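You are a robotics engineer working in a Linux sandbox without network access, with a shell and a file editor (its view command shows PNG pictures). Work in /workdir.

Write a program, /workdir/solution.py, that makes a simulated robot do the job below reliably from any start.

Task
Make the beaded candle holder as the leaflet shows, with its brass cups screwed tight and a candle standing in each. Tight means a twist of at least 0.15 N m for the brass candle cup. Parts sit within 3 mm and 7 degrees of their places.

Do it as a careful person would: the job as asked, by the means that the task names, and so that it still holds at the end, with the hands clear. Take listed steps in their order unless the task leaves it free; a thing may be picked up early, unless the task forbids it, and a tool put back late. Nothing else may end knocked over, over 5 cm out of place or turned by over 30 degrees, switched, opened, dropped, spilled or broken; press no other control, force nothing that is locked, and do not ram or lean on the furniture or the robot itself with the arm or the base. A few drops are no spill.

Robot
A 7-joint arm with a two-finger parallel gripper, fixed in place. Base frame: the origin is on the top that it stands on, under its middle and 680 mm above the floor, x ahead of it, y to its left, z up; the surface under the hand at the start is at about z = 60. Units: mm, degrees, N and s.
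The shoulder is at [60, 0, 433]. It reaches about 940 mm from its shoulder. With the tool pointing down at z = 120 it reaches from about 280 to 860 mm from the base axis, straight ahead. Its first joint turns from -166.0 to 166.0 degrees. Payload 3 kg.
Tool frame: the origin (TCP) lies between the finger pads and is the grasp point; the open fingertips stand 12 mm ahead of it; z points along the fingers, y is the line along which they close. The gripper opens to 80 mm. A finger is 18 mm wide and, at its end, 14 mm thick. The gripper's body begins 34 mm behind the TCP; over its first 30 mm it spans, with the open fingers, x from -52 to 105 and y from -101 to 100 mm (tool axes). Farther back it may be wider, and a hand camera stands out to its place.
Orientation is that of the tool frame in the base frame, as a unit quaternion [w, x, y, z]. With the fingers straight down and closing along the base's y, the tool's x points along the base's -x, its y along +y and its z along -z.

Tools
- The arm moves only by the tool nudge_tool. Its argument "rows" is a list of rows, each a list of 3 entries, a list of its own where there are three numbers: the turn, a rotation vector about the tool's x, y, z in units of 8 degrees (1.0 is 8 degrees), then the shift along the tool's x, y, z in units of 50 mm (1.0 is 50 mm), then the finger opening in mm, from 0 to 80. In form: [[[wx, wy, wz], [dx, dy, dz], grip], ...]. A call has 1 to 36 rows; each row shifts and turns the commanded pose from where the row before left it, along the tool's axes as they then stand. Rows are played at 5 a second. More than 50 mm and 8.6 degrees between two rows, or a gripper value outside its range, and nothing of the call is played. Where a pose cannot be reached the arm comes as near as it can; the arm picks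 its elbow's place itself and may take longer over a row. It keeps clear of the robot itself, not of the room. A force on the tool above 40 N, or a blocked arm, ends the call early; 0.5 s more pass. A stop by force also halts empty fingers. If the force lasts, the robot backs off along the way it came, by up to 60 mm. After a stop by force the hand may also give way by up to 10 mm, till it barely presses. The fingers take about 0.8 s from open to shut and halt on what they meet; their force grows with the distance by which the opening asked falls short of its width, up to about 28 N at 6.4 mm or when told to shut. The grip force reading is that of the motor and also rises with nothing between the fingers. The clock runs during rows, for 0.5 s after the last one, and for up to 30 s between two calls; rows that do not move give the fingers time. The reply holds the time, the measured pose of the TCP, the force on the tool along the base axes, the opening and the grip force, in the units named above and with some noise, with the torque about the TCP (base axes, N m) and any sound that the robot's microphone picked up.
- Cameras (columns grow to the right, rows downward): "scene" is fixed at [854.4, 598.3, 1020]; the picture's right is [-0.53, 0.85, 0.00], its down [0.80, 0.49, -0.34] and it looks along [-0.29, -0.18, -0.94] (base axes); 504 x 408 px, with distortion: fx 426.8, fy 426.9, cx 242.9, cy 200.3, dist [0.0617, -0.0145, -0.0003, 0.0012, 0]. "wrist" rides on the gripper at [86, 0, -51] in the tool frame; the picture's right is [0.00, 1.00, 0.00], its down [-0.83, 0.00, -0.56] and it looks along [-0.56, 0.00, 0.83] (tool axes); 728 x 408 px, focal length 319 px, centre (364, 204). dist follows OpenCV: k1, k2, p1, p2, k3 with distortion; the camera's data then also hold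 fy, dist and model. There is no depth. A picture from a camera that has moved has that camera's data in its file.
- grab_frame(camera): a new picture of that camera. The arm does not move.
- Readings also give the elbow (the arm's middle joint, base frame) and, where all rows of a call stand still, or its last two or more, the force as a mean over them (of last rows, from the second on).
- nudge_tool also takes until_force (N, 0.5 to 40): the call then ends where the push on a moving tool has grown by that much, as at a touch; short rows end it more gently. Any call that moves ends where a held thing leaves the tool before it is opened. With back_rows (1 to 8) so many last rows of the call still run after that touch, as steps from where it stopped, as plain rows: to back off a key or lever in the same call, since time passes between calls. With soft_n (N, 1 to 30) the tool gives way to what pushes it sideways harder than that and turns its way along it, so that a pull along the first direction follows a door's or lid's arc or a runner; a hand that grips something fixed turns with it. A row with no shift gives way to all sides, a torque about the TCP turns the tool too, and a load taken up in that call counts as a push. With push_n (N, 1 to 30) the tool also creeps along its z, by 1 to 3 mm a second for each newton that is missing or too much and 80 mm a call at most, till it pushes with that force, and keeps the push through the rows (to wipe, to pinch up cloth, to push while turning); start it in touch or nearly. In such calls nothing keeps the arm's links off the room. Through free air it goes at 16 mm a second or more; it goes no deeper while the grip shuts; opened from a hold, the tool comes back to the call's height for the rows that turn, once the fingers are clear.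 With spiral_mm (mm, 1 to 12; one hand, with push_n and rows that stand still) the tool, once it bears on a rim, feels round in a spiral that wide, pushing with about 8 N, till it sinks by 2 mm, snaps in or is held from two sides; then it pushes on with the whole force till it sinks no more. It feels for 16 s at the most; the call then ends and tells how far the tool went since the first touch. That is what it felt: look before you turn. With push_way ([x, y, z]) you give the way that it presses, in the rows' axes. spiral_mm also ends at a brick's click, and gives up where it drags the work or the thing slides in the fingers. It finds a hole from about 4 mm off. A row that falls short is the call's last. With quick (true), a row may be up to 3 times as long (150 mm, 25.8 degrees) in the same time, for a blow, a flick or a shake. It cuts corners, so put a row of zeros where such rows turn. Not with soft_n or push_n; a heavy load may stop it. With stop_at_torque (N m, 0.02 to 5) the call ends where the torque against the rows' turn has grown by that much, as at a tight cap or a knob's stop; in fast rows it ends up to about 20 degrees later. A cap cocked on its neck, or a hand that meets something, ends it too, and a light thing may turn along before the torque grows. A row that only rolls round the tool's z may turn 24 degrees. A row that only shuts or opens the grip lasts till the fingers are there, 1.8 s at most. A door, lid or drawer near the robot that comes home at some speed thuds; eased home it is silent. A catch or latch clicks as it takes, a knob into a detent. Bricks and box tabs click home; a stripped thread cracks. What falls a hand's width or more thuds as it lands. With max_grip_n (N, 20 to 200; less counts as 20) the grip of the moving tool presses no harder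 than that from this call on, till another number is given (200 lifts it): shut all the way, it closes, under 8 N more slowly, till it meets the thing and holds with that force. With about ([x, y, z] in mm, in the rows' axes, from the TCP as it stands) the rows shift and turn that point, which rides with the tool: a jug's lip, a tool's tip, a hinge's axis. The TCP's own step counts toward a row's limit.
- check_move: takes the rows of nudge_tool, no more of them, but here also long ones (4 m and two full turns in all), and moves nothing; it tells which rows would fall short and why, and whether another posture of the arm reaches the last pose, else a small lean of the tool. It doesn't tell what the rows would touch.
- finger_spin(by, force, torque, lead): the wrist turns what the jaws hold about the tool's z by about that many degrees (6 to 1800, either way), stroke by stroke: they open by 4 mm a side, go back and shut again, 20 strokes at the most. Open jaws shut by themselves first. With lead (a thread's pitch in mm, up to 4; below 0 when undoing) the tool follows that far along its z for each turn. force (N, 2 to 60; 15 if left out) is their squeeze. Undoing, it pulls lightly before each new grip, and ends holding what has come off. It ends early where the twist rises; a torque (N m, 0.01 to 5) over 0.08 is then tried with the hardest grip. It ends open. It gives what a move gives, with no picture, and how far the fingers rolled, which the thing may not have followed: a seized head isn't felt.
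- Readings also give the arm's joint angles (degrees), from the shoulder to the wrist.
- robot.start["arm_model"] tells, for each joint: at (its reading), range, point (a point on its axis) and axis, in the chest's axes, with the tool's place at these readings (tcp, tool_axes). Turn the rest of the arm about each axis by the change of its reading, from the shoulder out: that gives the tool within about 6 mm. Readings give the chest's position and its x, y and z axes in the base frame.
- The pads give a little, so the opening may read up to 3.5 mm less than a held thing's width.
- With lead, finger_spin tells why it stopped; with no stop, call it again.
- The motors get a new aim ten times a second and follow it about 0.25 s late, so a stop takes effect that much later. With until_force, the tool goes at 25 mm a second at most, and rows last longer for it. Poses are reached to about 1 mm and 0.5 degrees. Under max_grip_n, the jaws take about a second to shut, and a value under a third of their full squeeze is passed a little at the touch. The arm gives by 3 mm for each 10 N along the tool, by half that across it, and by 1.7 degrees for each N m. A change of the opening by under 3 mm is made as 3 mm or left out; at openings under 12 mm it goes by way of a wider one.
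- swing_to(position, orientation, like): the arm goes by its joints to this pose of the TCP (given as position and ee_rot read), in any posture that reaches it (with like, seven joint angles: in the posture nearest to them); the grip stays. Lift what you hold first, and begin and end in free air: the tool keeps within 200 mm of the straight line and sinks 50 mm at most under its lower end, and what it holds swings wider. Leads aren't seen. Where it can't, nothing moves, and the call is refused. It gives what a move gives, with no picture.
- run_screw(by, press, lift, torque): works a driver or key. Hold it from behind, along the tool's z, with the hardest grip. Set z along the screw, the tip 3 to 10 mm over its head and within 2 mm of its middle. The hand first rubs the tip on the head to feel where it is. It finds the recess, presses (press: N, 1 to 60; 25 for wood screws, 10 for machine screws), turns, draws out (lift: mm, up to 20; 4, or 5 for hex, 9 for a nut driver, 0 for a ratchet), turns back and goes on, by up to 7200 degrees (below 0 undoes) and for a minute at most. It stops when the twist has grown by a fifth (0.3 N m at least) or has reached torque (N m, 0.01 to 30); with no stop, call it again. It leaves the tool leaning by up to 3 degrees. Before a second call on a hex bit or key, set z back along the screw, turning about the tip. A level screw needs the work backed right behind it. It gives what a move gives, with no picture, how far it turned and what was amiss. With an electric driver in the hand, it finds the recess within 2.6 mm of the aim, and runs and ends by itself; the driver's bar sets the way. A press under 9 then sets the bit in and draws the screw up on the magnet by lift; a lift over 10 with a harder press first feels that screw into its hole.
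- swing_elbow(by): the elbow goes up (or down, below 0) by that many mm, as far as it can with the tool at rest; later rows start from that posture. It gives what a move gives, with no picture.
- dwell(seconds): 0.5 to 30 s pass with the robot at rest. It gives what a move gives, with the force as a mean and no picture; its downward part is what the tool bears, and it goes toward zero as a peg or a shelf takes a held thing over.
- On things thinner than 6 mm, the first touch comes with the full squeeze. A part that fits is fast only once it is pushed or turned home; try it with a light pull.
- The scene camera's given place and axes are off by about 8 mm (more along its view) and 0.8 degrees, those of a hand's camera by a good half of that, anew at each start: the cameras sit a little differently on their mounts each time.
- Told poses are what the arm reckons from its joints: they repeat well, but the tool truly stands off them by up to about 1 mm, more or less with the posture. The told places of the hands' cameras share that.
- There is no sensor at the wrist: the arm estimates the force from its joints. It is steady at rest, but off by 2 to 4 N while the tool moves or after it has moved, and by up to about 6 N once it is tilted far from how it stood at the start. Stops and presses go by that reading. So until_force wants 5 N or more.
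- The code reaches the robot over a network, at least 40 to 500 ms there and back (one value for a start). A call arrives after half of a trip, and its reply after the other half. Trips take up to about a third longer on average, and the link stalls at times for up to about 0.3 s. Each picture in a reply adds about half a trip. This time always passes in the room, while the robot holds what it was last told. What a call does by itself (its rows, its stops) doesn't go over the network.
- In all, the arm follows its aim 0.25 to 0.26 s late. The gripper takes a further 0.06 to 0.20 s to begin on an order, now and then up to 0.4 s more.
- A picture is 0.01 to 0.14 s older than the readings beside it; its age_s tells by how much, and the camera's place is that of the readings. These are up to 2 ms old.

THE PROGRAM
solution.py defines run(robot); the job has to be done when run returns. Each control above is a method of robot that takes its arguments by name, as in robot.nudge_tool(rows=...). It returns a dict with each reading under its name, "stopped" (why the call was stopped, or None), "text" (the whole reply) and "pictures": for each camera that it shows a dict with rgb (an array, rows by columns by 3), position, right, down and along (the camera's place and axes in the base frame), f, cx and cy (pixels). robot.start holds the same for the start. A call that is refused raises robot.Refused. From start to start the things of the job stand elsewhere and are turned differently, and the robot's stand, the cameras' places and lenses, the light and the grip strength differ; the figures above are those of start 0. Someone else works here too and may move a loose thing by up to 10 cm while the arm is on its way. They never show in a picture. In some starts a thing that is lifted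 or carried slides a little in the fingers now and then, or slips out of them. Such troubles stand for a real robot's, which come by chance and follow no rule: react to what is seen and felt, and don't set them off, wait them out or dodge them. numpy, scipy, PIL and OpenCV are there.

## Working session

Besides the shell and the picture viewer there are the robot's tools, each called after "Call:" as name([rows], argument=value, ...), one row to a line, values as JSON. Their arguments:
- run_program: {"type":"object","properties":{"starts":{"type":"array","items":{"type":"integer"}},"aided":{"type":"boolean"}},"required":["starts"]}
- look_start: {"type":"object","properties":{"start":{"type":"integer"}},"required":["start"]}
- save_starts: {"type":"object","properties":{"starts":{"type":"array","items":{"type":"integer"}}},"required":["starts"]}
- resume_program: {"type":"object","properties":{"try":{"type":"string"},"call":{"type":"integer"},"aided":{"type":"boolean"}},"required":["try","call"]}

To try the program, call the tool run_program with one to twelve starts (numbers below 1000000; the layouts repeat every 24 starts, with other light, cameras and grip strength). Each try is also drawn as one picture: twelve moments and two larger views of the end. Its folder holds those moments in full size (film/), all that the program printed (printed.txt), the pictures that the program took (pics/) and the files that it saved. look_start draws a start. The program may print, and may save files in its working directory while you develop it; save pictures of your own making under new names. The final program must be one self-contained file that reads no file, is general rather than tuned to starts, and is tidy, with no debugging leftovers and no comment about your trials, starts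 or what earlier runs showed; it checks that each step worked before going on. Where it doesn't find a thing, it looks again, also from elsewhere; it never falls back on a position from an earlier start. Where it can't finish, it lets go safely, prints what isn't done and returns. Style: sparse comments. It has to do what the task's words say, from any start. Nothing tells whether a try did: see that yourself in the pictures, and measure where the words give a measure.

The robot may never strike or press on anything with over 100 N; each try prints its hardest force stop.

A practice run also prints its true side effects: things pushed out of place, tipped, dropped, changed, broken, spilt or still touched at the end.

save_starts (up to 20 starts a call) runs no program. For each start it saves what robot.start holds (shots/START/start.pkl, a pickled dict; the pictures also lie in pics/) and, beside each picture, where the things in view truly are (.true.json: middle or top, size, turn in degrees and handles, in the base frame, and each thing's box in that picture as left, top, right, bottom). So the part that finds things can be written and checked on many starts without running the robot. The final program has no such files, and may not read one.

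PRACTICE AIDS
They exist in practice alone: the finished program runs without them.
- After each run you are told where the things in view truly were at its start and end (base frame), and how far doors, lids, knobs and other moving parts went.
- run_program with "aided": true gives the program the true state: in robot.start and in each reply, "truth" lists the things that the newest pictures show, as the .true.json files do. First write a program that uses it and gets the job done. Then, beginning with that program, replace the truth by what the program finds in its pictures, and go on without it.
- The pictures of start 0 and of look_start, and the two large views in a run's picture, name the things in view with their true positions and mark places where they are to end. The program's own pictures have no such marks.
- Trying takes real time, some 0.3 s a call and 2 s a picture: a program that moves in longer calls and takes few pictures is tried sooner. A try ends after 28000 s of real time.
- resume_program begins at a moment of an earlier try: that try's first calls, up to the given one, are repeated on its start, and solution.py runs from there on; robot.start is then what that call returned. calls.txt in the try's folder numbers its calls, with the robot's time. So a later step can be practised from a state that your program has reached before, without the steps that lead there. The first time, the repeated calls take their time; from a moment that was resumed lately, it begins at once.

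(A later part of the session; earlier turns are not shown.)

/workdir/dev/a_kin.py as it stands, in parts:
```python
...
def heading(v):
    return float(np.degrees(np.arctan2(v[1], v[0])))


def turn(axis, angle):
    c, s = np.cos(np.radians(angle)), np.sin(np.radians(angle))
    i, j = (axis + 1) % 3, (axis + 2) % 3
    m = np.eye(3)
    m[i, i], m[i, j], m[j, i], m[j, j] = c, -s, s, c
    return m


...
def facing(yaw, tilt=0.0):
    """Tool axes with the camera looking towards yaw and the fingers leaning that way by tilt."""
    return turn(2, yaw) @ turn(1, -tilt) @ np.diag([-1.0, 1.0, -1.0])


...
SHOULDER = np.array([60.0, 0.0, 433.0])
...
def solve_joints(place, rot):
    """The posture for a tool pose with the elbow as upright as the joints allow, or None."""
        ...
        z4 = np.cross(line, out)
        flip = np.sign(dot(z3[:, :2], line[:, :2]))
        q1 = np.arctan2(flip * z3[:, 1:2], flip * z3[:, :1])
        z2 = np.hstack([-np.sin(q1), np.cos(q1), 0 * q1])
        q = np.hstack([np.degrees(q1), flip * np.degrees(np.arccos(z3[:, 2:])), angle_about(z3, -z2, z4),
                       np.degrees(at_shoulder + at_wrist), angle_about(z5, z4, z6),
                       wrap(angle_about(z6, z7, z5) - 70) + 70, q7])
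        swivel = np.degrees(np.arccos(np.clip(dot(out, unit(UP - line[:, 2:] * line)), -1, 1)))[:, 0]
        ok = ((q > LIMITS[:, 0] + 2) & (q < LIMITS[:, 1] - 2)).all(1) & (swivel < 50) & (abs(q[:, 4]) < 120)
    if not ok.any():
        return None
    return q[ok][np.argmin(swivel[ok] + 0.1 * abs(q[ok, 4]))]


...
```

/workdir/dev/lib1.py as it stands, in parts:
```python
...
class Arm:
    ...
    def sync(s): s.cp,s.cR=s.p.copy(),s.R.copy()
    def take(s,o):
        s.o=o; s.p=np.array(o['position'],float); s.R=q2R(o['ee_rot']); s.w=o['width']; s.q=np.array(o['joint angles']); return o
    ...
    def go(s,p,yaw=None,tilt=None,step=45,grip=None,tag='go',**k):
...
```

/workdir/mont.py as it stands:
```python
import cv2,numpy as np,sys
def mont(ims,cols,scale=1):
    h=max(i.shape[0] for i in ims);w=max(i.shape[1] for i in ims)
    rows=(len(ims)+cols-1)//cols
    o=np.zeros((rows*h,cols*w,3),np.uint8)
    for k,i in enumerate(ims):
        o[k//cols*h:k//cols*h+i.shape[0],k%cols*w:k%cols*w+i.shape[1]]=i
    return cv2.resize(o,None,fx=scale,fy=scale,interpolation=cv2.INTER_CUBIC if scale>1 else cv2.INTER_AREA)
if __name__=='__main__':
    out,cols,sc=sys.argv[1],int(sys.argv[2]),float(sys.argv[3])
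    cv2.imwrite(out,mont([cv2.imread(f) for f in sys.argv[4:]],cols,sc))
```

```bash
cd /workdir; cut -c1-250 $(ls -d runs/* | tail -1)/printed.txt | head -52
```

```text
swing dq [-0.53 -0.12  0.57  0.25 -0.38 -0.23  0.  ] err [-0.2 -0.5 -0.2] dt 4.4 maxdq 148 None
down p [814.9 114.7  67.8] e [-0.1 -0.3 -0.2] r [ 0.1  0.1 -0.1] F [-1.0, 0.5, 0.5] Tz 0.13 w 37.8  clk 619.4 
grip p [814.8 114.8  67.6] e [-0.2 -0.2 -0.4] r [ 0.1  0.1 -0.1] F [-1.1, 0.5, 0.4] Tz 0.14 w 22.1  clk 621.1 {'mean force': [-1.08, 0.49, 0.43]}
lift p [814.8 115.1  97.9] e [-0.2  0.1 -0.1] r [ 0.1  0.  -0.1] F [-0.6, 0.4, -1.2] Tz 0.06 w 22.1  clk 622.8 
      truth ['beeswax candle', [776.0, 115.0, 214.0], 6.0, 0, [170.0, 257.0]]
swing dq [ 2.35 -0.   -2.26 -0.08  0.08  0.36  0.  ] err [-0.6  0.1  0.2] dt 6.0 maxdq 205 None
hover p [466.5 229.2 170.2] e [ 0.3 -0.1  0.2] r [ 0.   0.  -0.1] F [-1.4, -2.1, -0.5] Tz 0.06 w 22.1  clk 631.4 
      truth ['beeswax candle', [466.0, 229.0, 153.0], 180.0, 0, [110.0, 197.0]]
seat p [466.4 229.2 136.1] e [ 0.2 -0.1  6.1] r [0.1 0.  0. ] F [-0.6, -0.9, -2.0] Tz 0.27 w 22.1 stopped in row 20: the force on the tool changed by as much as was ask clk 636.4 
      truth ['beeswax candle', [466.0, 229.0, 119.0], 180.0, 0, [76.0, 162.0]]
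      truth ['terrazzo candle base', [544.0, 229.0, 64.0], 0.0, 0, [0.0, 128.0]]
seat p [466.4 229.3 136. ] e [0.2 0.  6. ] r [0.1 0.  0. ] F [-0.9, 0.6, -1.6] Tz 0.19 w 22.1 stopped in row 6: the force on the tool changed by as much as was aske clk 638.5 
      truth ['beeswax candle', [466.0, 229.0, 119.0], 180.0, 0, [76.0, 162.0]]
      truth ['terrazzo candle base', [544.0, 229.0, 64.0], 0.0, 0, [0.0, 128.0]]
grip p [466.4 229.2 136. ] e [ 0.  -0.1  0. ] r [0. 0. 0.] F [-0.8, 0.8, -1.9] Tz 0.2 w 40.0  clk 640.1 {'mean force': [-0.79, 0.75, -1.93]}
      truth ['beeswax candle', [466.0, 229.0, 119.0], 180.0, 0, [76.0, 162.0]]
swing dq [-1.52 -0.02  2.08  0.05 -1.95 -0.04  1.  ] err [ 0.3 -0.5  0. ] dt 5.5 maxdq 201 None
down p [808.  187.   68.4] e [0.  0.  0.4] r [0. 0. 0.] F [1.1, -0.3, -2.2] Tz 0.22 w 37.0  clk 653.9 
grip p [807.9 187.   68.1] e [-0.1  0.   0.1] r [0. 0. 0.] F [1.0, -0.2, -2.3] Tz 0.19 w 22.1  clk 655.1 {'mean force': [1.08, -0.33, -2.27]}
lift p [807.8 186.4  98. ] e [-0.2 -0.6  0. ] r [0. 0. 0.] F [0.9, 0.9, -0.9] Tz -0.04 w 22.1  clk 656.7 
      truth ['beeswax candle', [769.0, 187.0, 213.0], 6.0, 0, [170.0, 256.0]]
swing dq [ 1.07  0.02 -1.11 -0.01  0.58 -0.11 -0.6 ] err [0.2 0.3 0. ] dt 2.6 maxdq 62 None
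hover p [623.9 228.7 170.5] e [ 0.1 -0.8  0.5] r [ 0.2  0.1 -0.2] F [0.1, 0.4, -2.2] Tz 0.04 w 22.1  clk 662.2 
      truth ['beeswax candle', [624.0, 229.0, 153.0], -50.0, 0, [110.0, 196.0]]
seat p [623.6 229.5 155.1] e [-0.2  0.  25.1] r [ 0.   0.  -0.3] F [-0.7, 0.4, -0.3] Tz 0.19 w 22.1 stopped in row 10: the force on the tool changed by as much as was ask clk 665.2 
      truth ['beeswax candle', [624.0, 229.0, 138.0], -50.0, 0, [95.0, 181.0]]
      truth ['terrazzo candle base', [544.0, 229.0, 64.0], 0.0, 0, [0.0, 128.0]]
seat p [622.8 229.7 136.7] e [-1.   0.2  6.7] r [-0.  -0.1  0.1] F [-5.2, 0.7, 0.9] Tz 0.08 w 22.1 stopped in row 23: the force on the tool changed by as much as was ask clk 670.8 
      truth ['beeswax candle', [623.0, 229.0, 120.0], -50.0, 1, [76.0, 163.0]]
      truth ['terrazzo candle base', [544.0, 229.0, 64.0], 0.0, 0, [0.0, 128.0]]
grip p [623.2 229.3 136.5] e [ 0.4 -0.4 -0.2] r [-0.  -0.  -0.1] F [-1.3, 0.5, -0.3] Tz -0.04 w 40.0  clk 672.3 {'mean force': [-2.48, 0.53, 0.14]}
      truth ['beeswax candle', [622.0, 229.0, 119.0], -50.0, 0, [76.0, 162.0]]
swing dq [ 1.01 -0.06 -1.16  0.03  1.82  0.09 -1.  ] err [-0.4 -0.2  0.1] dt 2.0 maxdq 49 None
down p [801.  259.   68.6] e [0.  0.  0.6] r [ 0.1 -0.2  0.3] F [-0.9, -0.2, -0.9] Tz 0.04 w 37.0  clk 682.7 
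grip p [800.9 258.9  68.6] e [-0.1 -0.1  0.6] r [ 0.1 -0.2 -0.1] F [0.0, 0.1, -1.5] Tz 0.13 w 22.1  clk 683.9 {'mean force': [-0.23, 0.15, -1.35]}
lift p [801.1 258.8  98.2] e [ 0.1 -0.2  0.2] r [ 0.1 -0.2 -0.1] F [1.5, -0.8, -2.4] Tz 0.03 w 22.1  clk 685.5 
      truth ['beeswax candle', [761.0, 259.0, 213.0], 6.0, 0, [170.0, 256.0]]
swing dq [-0.25  0.01  0.36 -0.06 -0.27  0.21  0.1 ] err [-0.4 -0.2 -0.2] dt 3.1 maxdq 84 None
hover p [543.8 229.4 227.7] e [-0.4  0.1 -0.3] r [ 0.1  0.  -0.1] F [0.8, 0.8, -1.4] Tz 0.13 w 22.1  clk 691.0 
      truth ['beeswax candle', [544.0, 229.0, 210.0], -51.0, 0, [167.0, 253.0]]
seat p [543.9 229.8 195. ] e [-0.3  0.5  7. ] r [-0.   0.1 -0.2] F [-0.6, -0.7, -0.2] Tz 0.22 w 22.1 stopped in row 18: the force on the tool changed by as much as was ask clk 695.6 
      truth ['beeswax candle', [544.0, 229.0, 177.0], -51.0, 0, [134.0, 220.0]]
      truth ['terrazzo candle base', [544.0, 229.0, 64.0], 0.0, 0, [0.0, 128.0]]
seat p [544.  229.6 194.9] e [-0.2  0.3  6.9] r [-0.1 -0.  -0. ] F [-2.7, 0.9, -0.3] Tz 0.12 w 22.1 stopped in row 8: the force on the tool changed by as much as was aske clk 698.1 
      truth ['beeswax candle', [544.0, 229.0, 177.0], -51.0, 0, [134.0, 220.0]]
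      truth ['terrazzo candle base', [544.0, 229.0, 64.0], 0.0, 0, [0.0, 128.0]]
grip p [544.  229.6 194.9] e [0. 0. 0.] r [0. 0. 0.] F [-2.5, 1.0, -0.9] Tz 0.12 w 40.0  clk 699.5 {'mean force': [-2.4, 1.02, -0.76]}
      truth ['beeswax candle', [544.0, 229.0, 177.0], -51.0, 0, [134.0, 220.0]]
swing dq [-3.62 -0.03  3.52 -0.08 -0.09  0.08  0.1 ] err [ 0.3 -0.2  0.4] dt 1.9 maxdq 35 None
swing dq [-0.48 -0.05  0.5  -0.05 -0.12 -0.17  0.  ] err [0.6 0.3 0.3] dt 2.2 maxdq 42 None
```

```bash
cd /workdir; ls runs; python3 mont.py v/t.png 3 0.9 runs/015_start15/{k1_pre,k1_shut,k1_held,k1_hover,k1_done,k2_hover,k3_pre,k3_hover,k3_done,end1,end2}.png runs/014_start15/c3_hover.png
```

```text
003_start15
004_start15
005_start15
006_start20
007_start15
008_start15
009_start15
010_start15
011_start15
012_start15
013_start15
014_start15
015_start15
```

View /workdir/v/t.png

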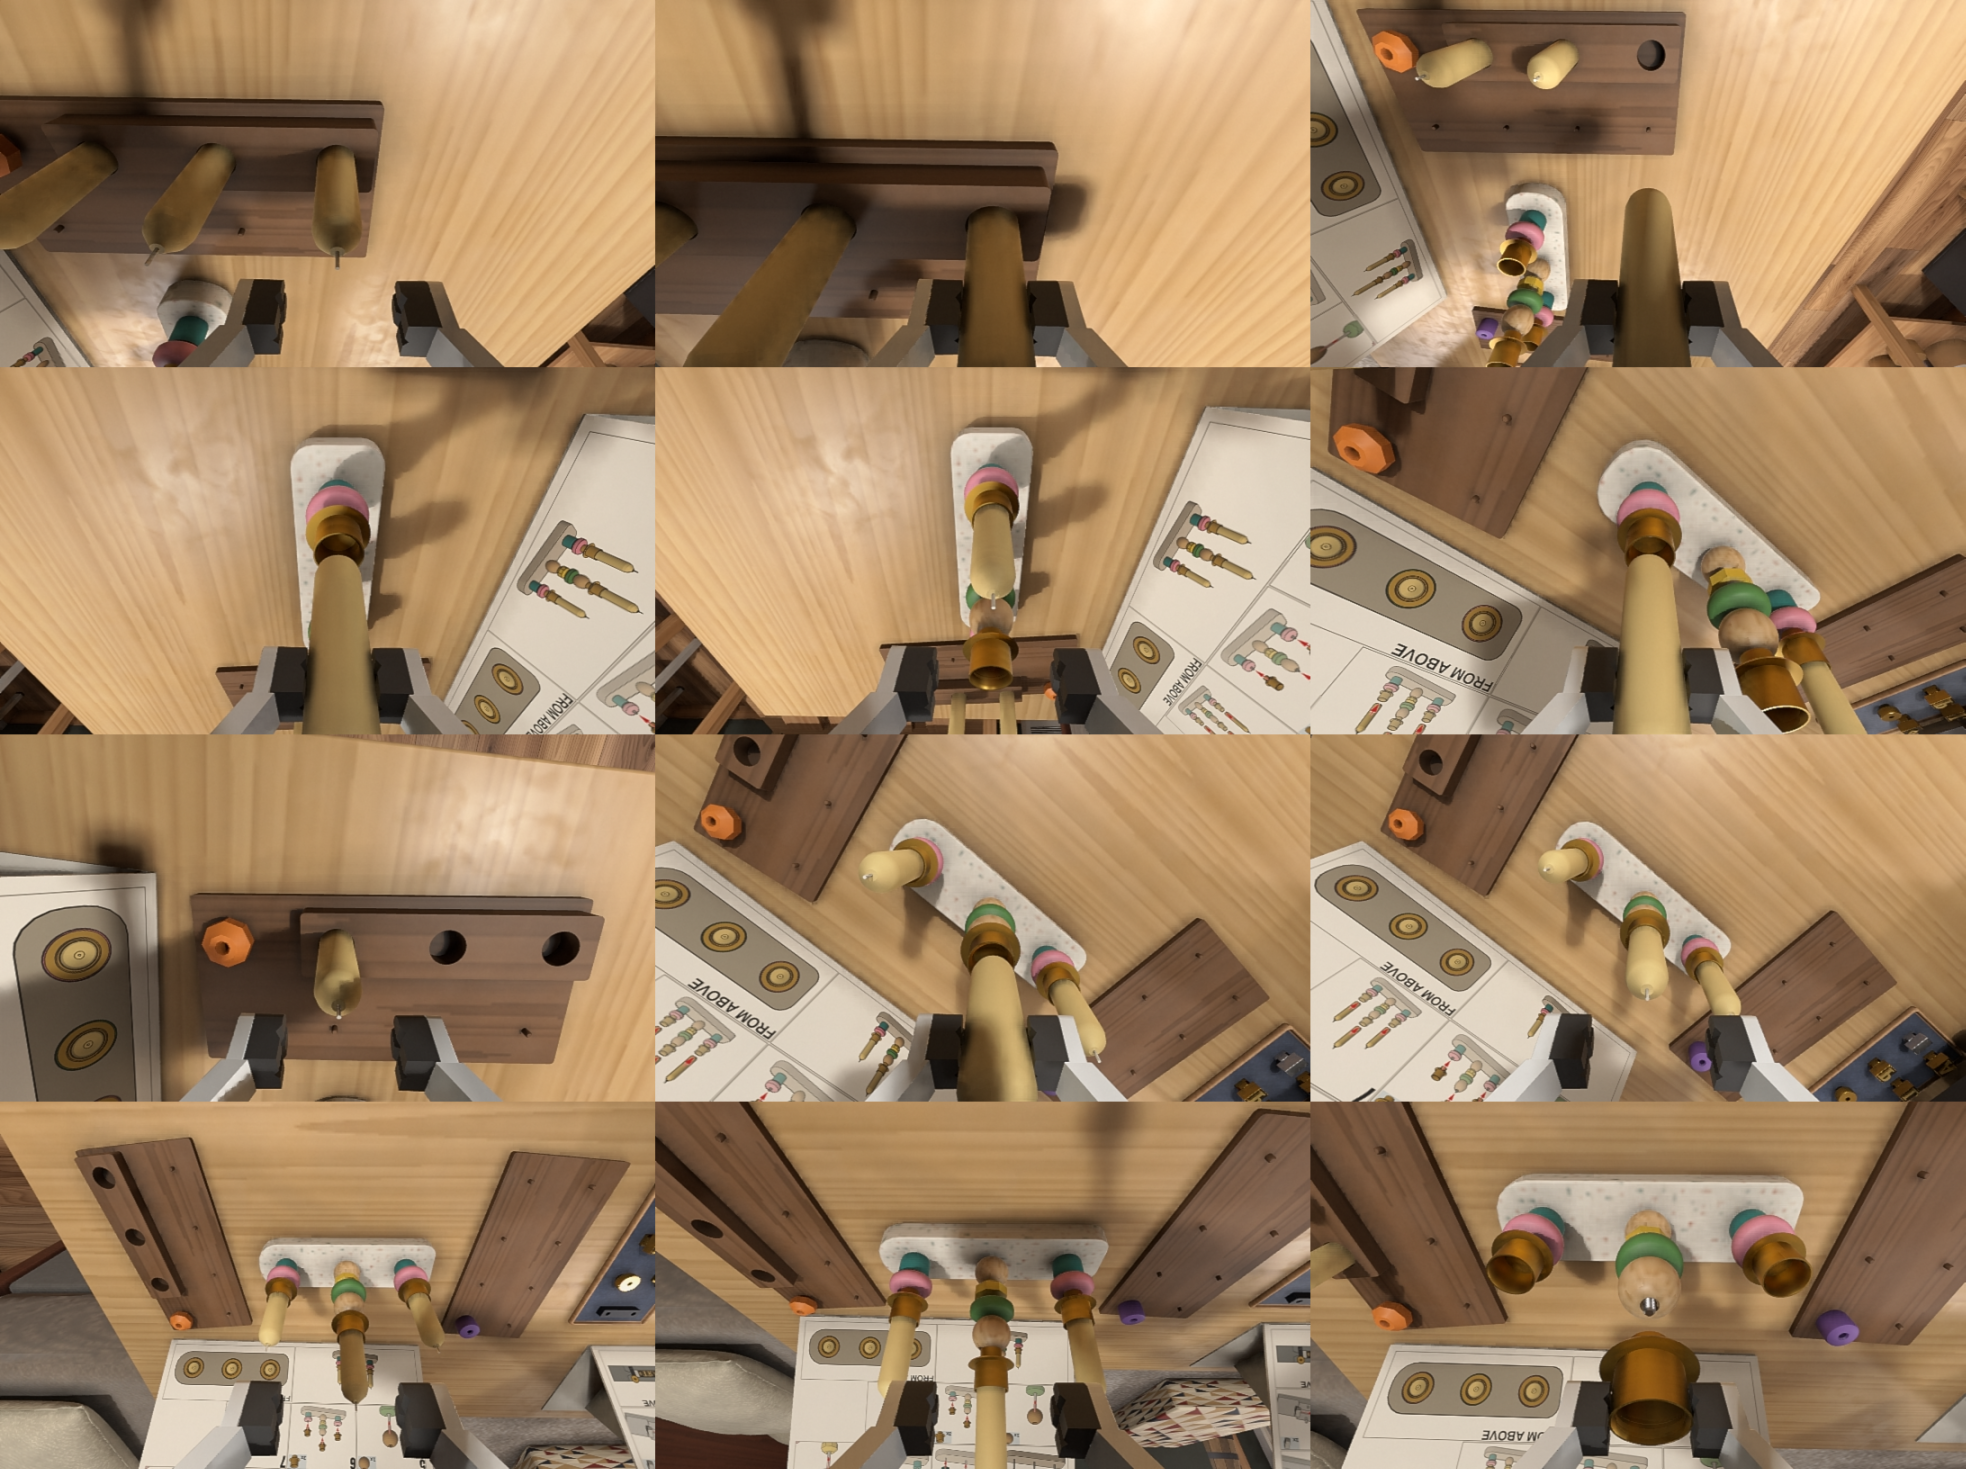

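```bash
cd /workdir; python3 - <<'EOF'
import pickle,json,numpy as np,glob
for s in range(24):
    d=pickle.load(open(f'shots/{s}/start.pkl','rb'))
    if s==0: print(d.keys()); print(d['text'][:600])
    p=d['pictures']['scene']; C=np.array(p['position']); a=np.array(p['along']); c=C+a*(30-C[2])/a[2]
    T={}
    for f in glob.glob(f'shots/{s}/pics/*.true.json'):
        for t in json.load(open(f))['things']: T[t['name']]=t
    b=T.get('terrazzo candle base'); l=T.get('candle holder leaflet')
    print(s,d['position'],c.round(),b and (b['centre'],b['yaw']),l and (l['centre'],l['size'],l['yaw']),[n for n in T if not any(k in n for k in('bead','candle'))])
EOF
```

```text
dict_keys(['stopped', 'text', 'clock', 'position', 'ee_rot', 'contact_force', 'torque', 'width', 'gripper_force', 'joint angles', 'elbow', 'chest position', 'chest axes', 'pictures', 'arm_model'])
clock: 0.0
position: [338.4, 275.1, 308.1]
ee_rot: [0.001, -0.002, 1.0, 0.0]
contact_force: [0.0, 0.0, 0.0]
torque: [0.0, 0.0, 0.0]
width: 79.9
gripper_force: 0.0
joint angles: [44.0, -15.3, 0.8, 156.0, 0.3, 39.3, 44.3]
elbow: [56.0, -1.9, 760.1]
chest position: [0.1, 0.0, 432.8]
chest axes: [[1.0, -0.0002, 0.0], [0.0002, 1.0, 0.0], [0.0, 0.0, 1.0]]
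0 [338.4, 275.1, 308.1] [550. 410.  30.] None ([398.0, 163.0, 193.0], [420.0, 193.0, 265.0], 135.0) []
1 [536.3, 3.4, 337.4] [408. 215.  30.] ([545.0, 230.0, 64.0], 0.0) None []
2 [289.9, 380.6, 318.4] [653. 380.  30.] None ([334.0, 241.0, 193.0], [420.0, 193.0, 265.0], 135.0) []
3 [306.6, 381.7, 315.0] [515. 244.  30.] None None []
4 [347.9, 213.1, 375.7] [543. 361.  30.] None ([389.0, 170.0, 193.0], [420.0, 193.0, 265.0], 135.0) []
5 [515.7, 217.7, 324.7] [626. 394.  30.] None ([389.0, 170.0, 193.0], [420.0, 193.0, 265.0], 135.0) []
6 [449.9, 333.1, 303.6] [594. 405.  30.] ([583.0, 364.0, 124.0], 135.0) ([352.0, 242.0, 193.0], [420.0, 193.0, 265.0], 134.0) []
7 [476.2, 49.3, 393.8] [694. 289.  30.] None ([398.0, 180.0, 193.0], [420.0, 193.0, 265.0], 136.0) []
8 [515.3, 37.7, 348.5] [684. 260.  30.] None ([389.0, 170.0, 193.0], [420.0, 193.0, 265.0], 135.0) []
9 [483.2, 47.6, 265.3] [533. 168.  30.] ([545.0, 230.0, 64.0], 0.0) None ['brass p letter']
10 [537.7, -42.8, 250.1] [550.  51.  30.] ([595.0, 180.0, 64.0], 0.0) None []
11 [453.9, 328.4, 332.1] [588. 394.  30.] ([583.0, 364.0, 124.0], 135.0) ([332.0, 279.0, 193.0], [420.0, 193.0, 265.0], 133.0) []
12 [288.7, -459.1, 317.2] [ 681. -328.   30.] None ([410.0, -158.0, 193.0], [420.0, 193.0, 265.0], 89.0) []
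13 [480.8, 286.3, 304.9] [513. 474.  30.] ([583.0, 364.0, 124.0], 135.0) ([397.0, 173.0, 193.0], [420.0, 193.0, 265.0], 134.0) []
14 [557.0, -58.6, 244.6] [615.  47.  30.] ([595.0, 180.0, 64.0], 0.0) None []
15 [508.4, 234.2, 289.1] [428. 237.  30.] ([545.0, 230.0, 64.0], 0.0) None []
16 [523.3, 81.2, 391.3] [680. 361.  30.] None ([395.0, 184.0, 193.0], [420.0, 193.0, 265.0], 135.0) []
17 [324.2, 361.0, 294.7] [641.  42.  30.] None None ['black stop bar', 'brass thumb nut']
18 [451.5, 331.3, 306.8] [656. 394.  30.] ([583.0, 364.0, 124.0], 135.0) ([389.0, 170.0, 193.0], [420.0, 193.0, 265.0], 135.0) []
19 [248.3, 416.5, 320.2] [624. 346.  30.] None None []
20 [439.3, -139.4, 274.5] [595.  76.  30.] None None ['blank type spacer']
21 [507.7, 143.6, 343.3] [586. 399.  30.] None ([389.0, 170.0, 193.0], [420.0, 193.0, 265.0], 135.0) []
22 [556.8, 24.5, 349.2] [498. 396.  30.] None ([396.0, 172.0, 193.0], [420.0, 193.0, 265.0], 136.0) []
23 [319.2, 317.8, 269.9] [474. 269.  30.] None None []
```

```bash
cd /workdir; sed -i 's/(abs(q\[:, 4\]) < 120)/(abs(q[:, 4]) < 100)/' dev/a_kin.py; cat > dev/e7.py <<'EOF'
def run(robot):
    a=Arm(robot); T={}
    def snap(n,cam='wrist'):
        a.snap(n,cam)
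        for t in a.truth or []: T[(t['name'],tuple(t['centre']))]=t
    def sw(p,yaw,tilt):
        if solve_joints(np.array(p,float),facing(yaw,tilt)) is None: print('no',p,yaw,tilt); return False
        R=facing(yaw,tilt); p=np.array(p,float); q=solve_joints(p,R); qq=Rotation.from_matrix(R).as_quat()
        try: a.take(robot.swing_to(position=p.tolist(),orientation=[qq[3],*qq[:3]],like=q.tolist()))
        except robot.Refused as e: print('refused',e); return False
        if a.o['stopped']: print(a.o['stopped'])
        a.sync(); return True
    p=robot.start['pictures']['scene']; C=np.array(p['position']); d=np.array(p['along']); c=C+d*(30-C[2])/d[2]
    az=heading(c-SHOULDER)
    a.go([a.p[0],a.p[1],430])
    for i,(da,r) in enumerate([(-20,540),(0,430),(0,620),(20,540)]):
        if sw(turn(2,az+da)@[r,0,430]+[60,0,0],az+da+180,-34): snap(f'top{i}')
    snap('scene','scene')
    b=[t for t in T.values() if 'terrazzo' in t['name']]
    if not b: print('no base',[k[0] for k in T]); return
    b=b[0]; B=np.array(b['centre'])-[0,0,64]; Rb=turn(2,b['yaw']); az=heading(B-SHOULDER)
    sw(B+[0,0,360],az+180,0)
    for i,(dy,t) in enumerate([(180,-30),(180,0),(120,-10),(70,0),(0,10),(0,-25),(-70,0)]):
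        if sw(B+Rb@[0,-30,0]+[0,0,220]-turn(2,az+dy)@[max(0,60+t*2),0,0],az+dy,t): snap(f'cal{i}')
    for i,x in enumerate((-220,220)):
        P=B+Rb@[x,-40,0]+[0,0,220]; az=heading(P-SHOULDER); r=np.hypot(*(P-SHOULDER)[:2])
        sw(B+Rb@[0,-40,280],az+90,0)
        if r<400: ok=sw(P+turn(2,az)@[60,0,0],az,-25)
        else: ok=sw(P-turn(2,az)@[40,0,0],az+180,-30)
        if ok: snap(f'board{i}')
    pickle.dump(list(T.values()),open('truth.pkl','wb'))
EOF
cat dev/a_kin.py dev/lib1.py dev/e7.py > solution.py
```

```text
(no output)
```

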